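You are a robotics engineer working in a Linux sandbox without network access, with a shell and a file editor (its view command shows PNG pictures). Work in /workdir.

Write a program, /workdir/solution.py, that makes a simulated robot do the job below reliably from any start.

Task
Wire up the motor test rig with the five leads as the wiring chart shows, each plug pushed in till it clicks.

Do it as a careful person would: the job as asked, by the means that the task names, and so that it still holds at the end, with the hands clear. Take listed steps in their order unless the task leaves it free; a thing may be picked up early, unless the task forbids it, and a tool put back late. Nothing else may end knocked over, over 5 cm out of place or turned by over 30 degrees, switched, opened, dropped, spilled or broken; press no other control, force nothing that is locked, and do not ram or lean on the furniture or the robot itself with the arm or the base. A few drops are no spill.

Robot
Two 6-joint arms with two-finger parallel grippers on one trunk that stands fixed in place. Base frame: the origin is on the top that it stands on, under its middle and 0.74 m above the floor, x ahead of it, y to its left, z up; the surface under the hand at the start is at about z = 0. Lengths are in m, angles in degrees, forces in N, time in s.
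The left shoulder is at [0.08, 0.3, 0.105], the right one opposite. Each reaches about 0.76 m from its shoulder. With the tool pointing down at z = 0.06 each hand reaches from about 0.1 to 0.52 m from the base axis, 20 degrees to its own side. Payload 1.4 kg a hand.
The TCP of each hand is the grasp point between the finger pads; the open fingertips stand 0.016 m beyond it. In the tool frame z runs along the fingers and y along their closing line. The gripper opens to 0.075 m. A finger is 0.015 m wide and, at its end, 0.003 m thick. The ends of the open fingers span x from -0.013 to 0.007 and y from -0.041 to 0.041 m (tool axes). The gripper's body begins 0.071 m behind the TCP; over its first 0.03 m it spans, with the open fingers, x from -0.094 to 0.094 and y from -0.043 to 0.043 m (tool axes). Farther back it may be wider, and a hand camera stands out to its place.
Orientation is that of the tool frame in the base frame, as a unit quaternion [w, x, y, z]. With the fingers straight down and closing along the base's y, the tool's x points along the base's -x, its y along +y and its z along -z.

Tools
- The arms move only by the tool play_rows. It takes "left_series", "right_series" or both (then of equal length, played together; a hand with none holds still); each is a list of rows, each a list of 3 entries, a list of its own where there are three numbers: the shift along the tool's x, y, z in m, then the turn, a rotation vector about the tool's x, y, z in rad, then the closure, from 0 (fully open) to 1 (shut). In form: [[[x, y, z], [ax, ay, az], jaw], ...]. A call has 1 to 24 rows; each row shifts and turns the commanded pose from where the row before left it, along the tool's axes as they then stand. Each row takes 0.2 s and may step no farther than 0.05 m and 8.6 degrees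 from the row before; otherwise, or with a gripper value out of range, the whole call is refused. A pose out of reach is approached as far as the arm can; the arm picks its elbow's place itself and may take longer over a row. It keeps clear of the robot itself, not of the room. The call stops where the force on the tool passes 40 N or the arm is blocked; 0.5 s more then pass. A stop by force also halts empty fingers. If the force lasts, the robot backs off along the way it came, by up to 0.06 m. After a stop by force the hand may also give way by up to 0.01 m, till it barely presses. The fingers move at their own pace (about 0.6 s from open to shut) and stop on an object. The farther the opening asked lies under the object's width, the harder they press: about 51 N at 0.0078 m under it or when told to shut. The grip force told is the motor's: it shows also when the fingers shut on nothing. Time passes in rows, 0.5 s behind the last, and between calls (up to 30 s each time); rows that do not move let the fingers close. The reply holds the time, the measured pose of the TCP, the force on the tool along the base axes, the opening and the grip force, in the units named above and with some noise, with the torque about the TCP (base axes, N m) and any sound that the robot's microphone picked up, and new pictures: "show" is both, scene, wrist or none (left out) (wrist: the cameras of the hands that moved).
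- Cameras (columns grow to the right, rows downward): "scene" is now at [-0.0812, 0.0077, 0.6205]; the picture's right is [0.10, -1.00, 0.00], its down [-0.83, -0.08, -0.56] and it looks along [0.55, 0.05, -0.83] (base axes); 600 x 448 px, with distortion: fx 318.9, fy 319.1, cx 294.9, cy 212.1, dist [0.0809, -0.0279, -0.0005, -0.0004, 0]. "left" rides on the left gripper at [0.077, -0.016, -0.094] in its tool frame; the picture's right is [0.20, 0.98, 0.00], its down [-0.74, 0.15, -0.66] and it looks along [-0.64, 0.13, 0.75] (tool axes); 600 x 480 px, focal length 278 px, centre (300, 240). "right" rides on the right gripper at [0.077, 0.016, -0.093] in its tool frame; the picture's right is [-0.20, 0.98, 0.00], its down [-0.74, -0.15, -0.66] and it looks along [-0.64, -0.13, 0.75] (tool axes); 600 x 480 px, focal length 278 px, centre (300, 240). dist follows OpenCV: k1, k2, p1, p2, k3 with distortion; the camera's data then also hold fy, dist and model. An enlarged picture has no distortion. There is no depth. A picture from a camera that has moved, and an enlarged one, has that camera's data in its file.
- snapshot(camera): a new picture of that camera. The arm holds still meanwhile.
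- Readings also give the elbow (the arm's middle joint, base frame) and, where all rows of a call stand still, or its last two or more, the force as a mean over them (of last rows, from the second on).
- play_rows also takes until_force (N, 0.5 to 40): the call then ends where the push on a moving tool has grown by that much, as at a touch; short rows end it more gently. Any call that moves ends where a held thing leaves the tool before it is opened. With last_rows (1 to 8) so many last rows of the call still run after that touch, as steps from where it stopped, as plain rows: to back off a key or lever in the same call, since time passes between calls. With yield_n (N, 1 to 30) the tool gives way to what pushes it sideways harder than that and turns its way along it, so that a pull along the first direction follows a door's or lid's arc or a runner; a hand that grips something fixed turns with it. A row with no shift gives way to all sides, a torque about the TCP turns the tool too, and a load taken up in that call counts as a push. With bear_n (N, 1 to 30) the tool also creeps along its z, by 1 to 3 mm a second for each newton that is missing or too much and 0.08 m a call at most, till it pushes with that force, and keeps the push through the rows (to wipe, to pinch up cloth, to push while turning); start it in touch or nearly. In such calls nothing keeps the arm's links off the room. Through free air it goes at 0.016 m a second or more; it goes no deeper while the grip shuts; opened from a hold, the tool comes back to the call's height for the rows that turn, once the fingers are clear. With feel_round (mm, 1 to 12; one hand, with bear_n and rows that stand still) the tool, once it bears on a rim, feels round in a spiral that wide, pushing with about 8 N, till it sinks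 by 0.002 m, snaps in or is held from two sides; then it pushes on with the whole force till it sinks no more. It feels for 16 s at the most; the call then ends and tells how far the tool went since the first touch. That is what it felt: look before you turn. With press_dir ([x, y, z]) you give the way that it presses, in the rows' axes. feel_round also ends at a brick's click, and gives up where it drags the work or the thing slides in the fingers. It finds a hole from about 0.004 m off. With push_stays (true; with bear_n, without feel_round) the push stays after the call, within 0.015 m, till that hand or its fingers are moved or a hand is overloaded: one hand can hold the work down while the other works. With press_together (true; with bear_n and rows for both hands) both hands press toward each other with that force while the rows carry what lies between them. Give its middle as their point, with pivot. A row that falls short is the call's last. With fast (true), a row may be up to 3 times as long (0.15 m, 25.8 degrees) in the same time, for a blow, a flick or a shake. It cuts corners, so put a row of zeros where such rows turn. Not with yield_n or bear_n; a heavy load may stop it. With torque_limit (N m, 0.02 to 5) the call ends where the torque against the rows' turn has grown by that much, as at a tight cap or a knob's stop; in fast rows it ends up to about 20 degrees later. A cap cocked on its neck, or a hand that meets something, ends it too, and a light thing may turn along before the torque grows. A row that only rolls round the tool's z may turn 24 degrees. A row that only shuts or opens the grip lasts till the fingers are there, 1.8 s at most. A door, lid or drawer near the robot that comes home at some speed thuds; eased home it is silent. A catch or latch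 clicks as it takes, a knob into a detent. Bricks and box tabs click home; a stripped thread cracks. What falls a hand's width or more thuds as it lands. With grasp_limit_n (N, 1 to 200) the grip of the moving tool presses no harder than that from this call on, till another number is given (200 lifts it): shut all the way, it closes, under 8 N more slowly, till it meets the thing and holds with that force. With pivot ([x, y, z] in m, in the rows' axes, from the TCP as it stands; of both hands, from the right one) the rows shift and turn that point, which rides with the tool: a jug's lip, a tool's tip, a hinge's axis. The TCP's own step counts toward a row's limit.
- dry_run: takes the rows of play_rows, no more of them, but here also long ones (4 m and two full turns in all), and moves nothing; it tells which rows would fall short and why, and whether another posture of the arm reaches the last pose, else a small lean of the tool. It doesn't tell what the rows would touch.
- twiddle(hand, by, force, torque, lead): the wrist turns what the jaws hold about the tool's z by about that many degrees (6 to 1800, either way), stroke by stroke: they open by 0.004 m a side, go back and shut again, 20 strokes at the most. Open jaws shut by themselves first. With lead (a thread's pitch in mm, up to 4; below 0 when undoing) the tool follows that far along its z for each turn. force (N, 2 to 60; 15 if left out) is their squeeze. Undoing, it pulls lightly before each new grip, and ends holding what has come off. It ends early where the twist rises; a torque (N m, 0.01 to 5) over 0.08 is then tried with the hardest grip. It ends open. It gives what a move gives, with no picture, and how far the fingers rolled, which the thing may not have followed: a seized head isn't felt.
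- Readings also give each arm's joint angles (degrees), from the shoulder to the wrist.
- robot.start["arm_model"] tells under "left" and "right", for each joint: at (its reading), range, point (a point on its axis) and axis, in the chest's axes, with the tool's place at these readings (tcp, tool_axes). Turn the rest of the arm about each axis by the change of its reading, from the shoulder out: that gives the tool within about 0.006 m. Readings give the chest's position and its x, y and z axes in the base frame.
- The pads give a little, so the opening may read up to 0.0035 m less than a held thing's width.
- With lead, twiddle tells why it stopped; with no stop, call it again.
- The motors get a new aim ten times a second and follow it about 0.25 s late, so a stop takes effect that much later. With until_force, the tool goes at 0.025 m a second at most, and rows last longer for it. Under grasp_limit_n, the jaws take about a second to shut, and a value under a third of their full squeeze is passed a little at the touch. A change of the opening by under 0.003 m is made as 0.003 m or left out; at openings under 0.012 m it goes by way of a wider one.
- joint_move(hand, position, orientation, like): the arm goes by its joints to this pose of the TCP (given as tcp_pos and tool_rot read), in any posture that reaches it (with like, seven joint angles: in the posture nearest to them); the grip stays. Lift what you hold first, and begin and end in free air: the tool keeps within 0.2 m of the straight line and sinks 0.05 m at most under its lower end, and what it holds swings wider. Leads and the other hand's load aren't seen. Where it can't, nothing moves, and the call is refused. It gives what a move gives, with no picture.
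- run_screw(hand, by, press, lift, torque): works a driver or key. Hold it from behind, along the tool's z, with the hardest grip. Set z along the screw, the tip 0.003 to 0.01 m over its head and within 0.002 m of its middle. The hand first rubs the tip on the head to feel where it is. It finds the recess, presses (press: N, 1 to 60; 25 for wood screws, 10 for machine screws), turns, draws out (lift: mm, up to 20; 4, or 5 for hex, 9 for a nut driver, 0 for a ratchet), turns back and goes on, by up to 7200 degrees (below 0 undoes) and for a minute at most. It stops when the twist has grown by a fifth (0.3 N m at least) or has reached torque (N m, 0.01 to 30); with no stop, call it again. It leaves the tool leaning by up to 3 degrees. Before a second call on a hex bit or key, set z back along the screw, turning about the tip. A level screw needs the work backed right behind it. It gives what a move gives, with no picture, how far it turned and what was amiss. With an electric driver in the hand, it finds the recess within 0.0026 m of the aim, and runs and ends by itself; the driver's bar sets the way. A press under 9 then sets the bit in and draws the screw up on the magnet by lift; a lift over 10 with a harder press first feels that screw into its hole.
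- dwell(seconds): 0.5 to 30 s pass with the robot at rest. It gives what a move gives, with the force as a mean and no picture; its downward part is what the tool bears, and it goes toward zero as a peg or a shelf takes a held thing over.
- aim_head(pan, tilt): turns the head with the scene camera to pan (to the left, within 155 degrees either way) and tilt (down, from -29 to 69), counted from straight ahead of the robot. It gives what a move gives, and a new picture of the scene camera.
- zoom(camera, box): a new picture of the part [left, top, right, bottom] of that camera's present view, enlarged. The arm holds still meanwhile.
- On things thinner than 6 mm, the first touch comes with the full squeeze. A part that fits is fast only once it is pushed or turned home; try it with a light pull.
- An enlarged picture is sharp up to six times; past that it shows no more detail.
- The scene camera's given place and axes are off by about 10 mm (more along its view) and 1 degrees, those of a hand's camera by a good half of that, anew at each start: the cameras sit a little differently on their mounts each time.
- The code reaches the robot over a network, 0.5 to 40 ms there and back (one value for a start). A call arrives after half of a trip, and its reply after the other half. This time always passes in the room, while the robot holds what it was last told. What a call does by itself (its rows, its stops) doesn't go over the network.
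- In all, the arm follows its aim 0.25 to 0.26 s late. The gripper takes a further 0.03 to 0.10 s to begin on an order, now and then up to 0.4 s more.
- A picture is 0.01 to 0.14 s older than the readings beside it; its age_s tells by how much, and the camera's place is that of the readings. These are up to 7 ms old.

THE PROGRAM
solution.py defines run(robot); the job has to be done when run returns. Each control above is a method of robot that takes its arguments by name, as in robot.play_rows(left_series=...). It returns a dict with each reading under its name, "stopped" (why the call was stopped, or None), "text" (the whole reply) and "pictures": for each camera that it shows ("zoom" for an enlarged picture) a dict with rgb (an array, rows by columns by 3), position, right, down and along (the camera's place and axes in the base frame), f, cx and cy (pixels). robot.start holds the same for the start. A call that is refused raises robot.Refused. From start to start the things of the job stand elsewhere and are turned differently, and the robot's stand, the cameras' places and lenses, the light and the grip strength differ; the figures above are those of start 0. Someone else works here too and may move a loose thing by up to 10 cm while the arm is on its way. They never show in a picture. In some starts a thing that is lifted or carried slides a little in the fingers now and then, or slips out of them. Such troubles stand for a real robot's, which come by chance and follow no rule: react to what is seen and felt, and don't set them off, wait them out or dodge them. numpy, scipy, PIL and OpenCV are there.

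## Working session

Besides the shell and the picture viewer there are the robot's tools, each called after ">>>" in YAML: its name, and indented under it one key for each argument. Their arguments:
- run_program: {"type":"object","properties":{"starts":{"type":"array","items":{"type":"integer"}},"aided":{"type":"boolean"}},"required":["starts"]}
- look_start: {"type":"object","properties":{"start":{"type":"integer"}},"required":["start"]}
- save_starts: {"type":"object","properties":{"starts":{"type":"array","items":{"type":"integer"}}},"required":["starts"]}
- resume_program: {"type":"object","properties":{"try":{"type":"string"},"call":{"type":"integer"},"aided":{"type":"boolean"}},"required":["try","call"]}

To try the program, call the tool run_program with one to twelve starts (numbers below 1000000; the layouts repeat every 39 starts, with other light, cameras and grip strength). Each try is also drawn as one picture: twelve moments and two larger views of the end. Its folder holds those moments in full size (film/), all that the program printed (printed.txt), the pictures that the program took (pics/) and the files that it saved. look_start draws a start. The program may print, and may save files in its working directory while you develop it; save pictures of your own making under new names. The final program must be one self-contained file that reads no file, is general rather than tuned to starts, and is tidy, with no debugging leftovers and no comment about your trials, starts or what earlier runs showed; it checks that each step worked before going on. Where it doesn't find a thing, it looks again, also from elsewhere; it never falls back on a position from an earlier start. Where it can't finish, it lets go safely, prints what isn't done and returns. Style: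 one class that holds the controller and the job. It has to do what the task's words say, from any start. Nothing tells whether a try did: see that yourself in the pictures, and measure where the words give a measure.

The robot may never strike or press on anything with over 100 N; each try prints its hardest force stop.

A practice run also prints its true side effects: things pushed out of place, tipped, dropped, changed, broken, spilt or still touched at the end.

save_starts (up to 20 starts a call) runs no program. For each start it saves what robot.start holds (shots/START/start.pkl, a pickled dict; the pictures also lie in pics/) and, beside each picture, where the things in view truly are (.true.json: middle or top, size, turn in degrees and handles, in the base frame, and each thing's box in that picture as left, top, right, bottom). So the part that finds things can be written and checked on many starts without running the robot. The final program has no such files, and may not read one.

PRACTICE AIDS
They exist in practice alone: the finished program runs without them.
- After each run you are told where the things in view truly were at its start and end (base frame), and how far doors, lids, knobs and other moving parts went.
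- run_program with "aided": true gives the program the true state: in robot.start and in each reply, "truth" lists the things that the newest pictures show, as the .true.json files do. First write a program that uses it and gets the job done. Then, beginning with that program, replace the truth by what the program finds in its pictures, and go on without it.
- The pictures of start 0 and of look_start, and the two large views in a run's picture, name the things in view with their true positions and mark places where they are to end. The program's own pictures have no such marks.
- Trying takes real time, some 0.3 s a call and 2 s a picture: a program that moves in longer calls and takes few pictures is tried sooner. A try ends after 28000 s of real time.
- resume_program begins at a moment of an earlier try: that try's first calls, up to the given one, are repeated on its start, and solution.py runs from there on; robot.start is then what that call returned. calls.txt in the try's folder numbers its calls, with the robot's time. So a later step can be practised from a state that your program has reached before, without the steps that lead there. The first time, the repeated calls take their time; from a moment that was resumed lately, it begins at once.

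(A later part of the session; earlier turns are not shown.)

View /workdir/runs/060_start1004/film.png

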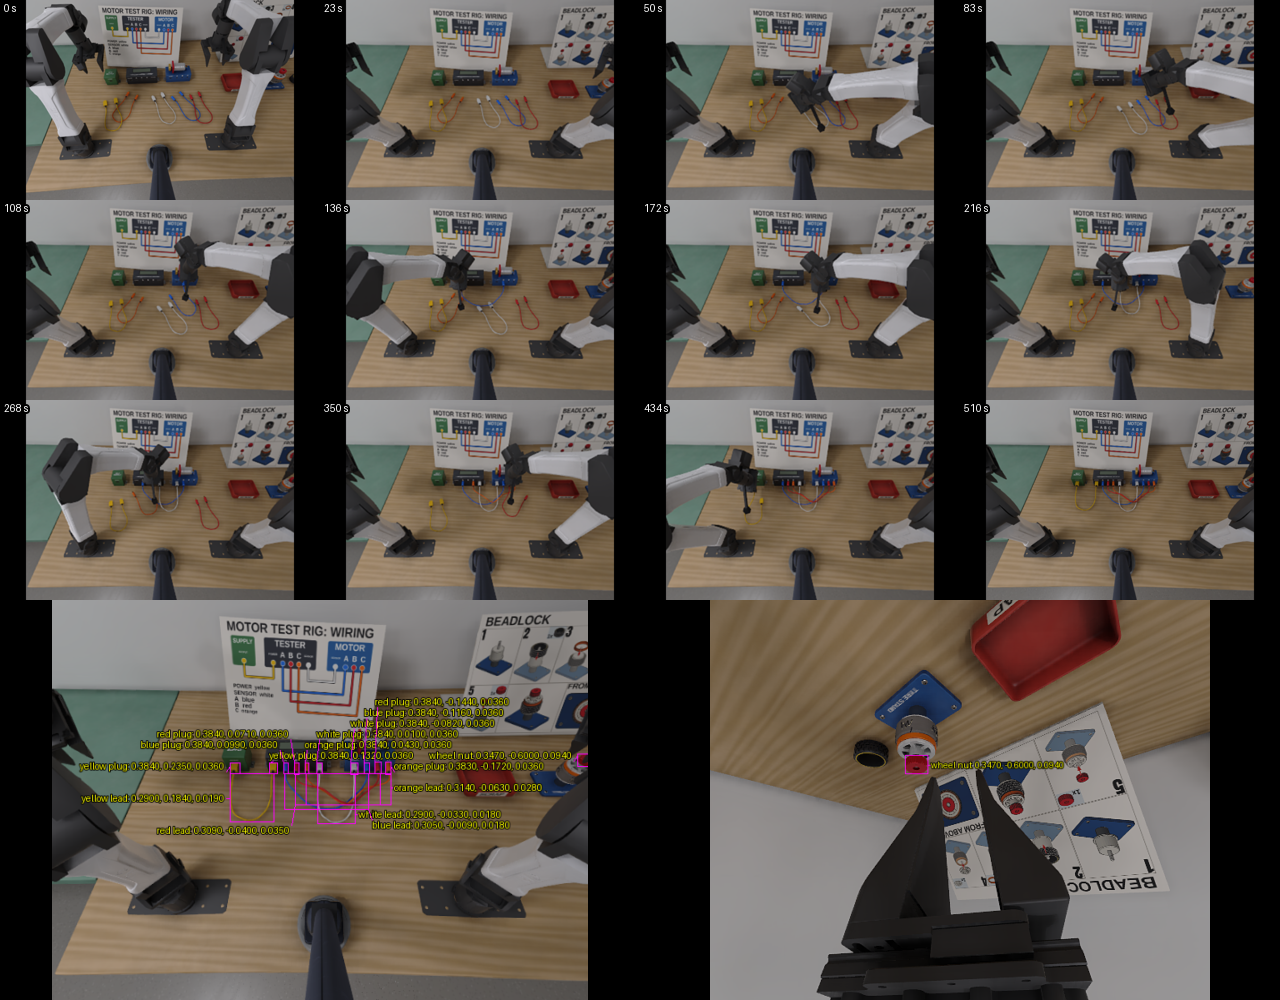

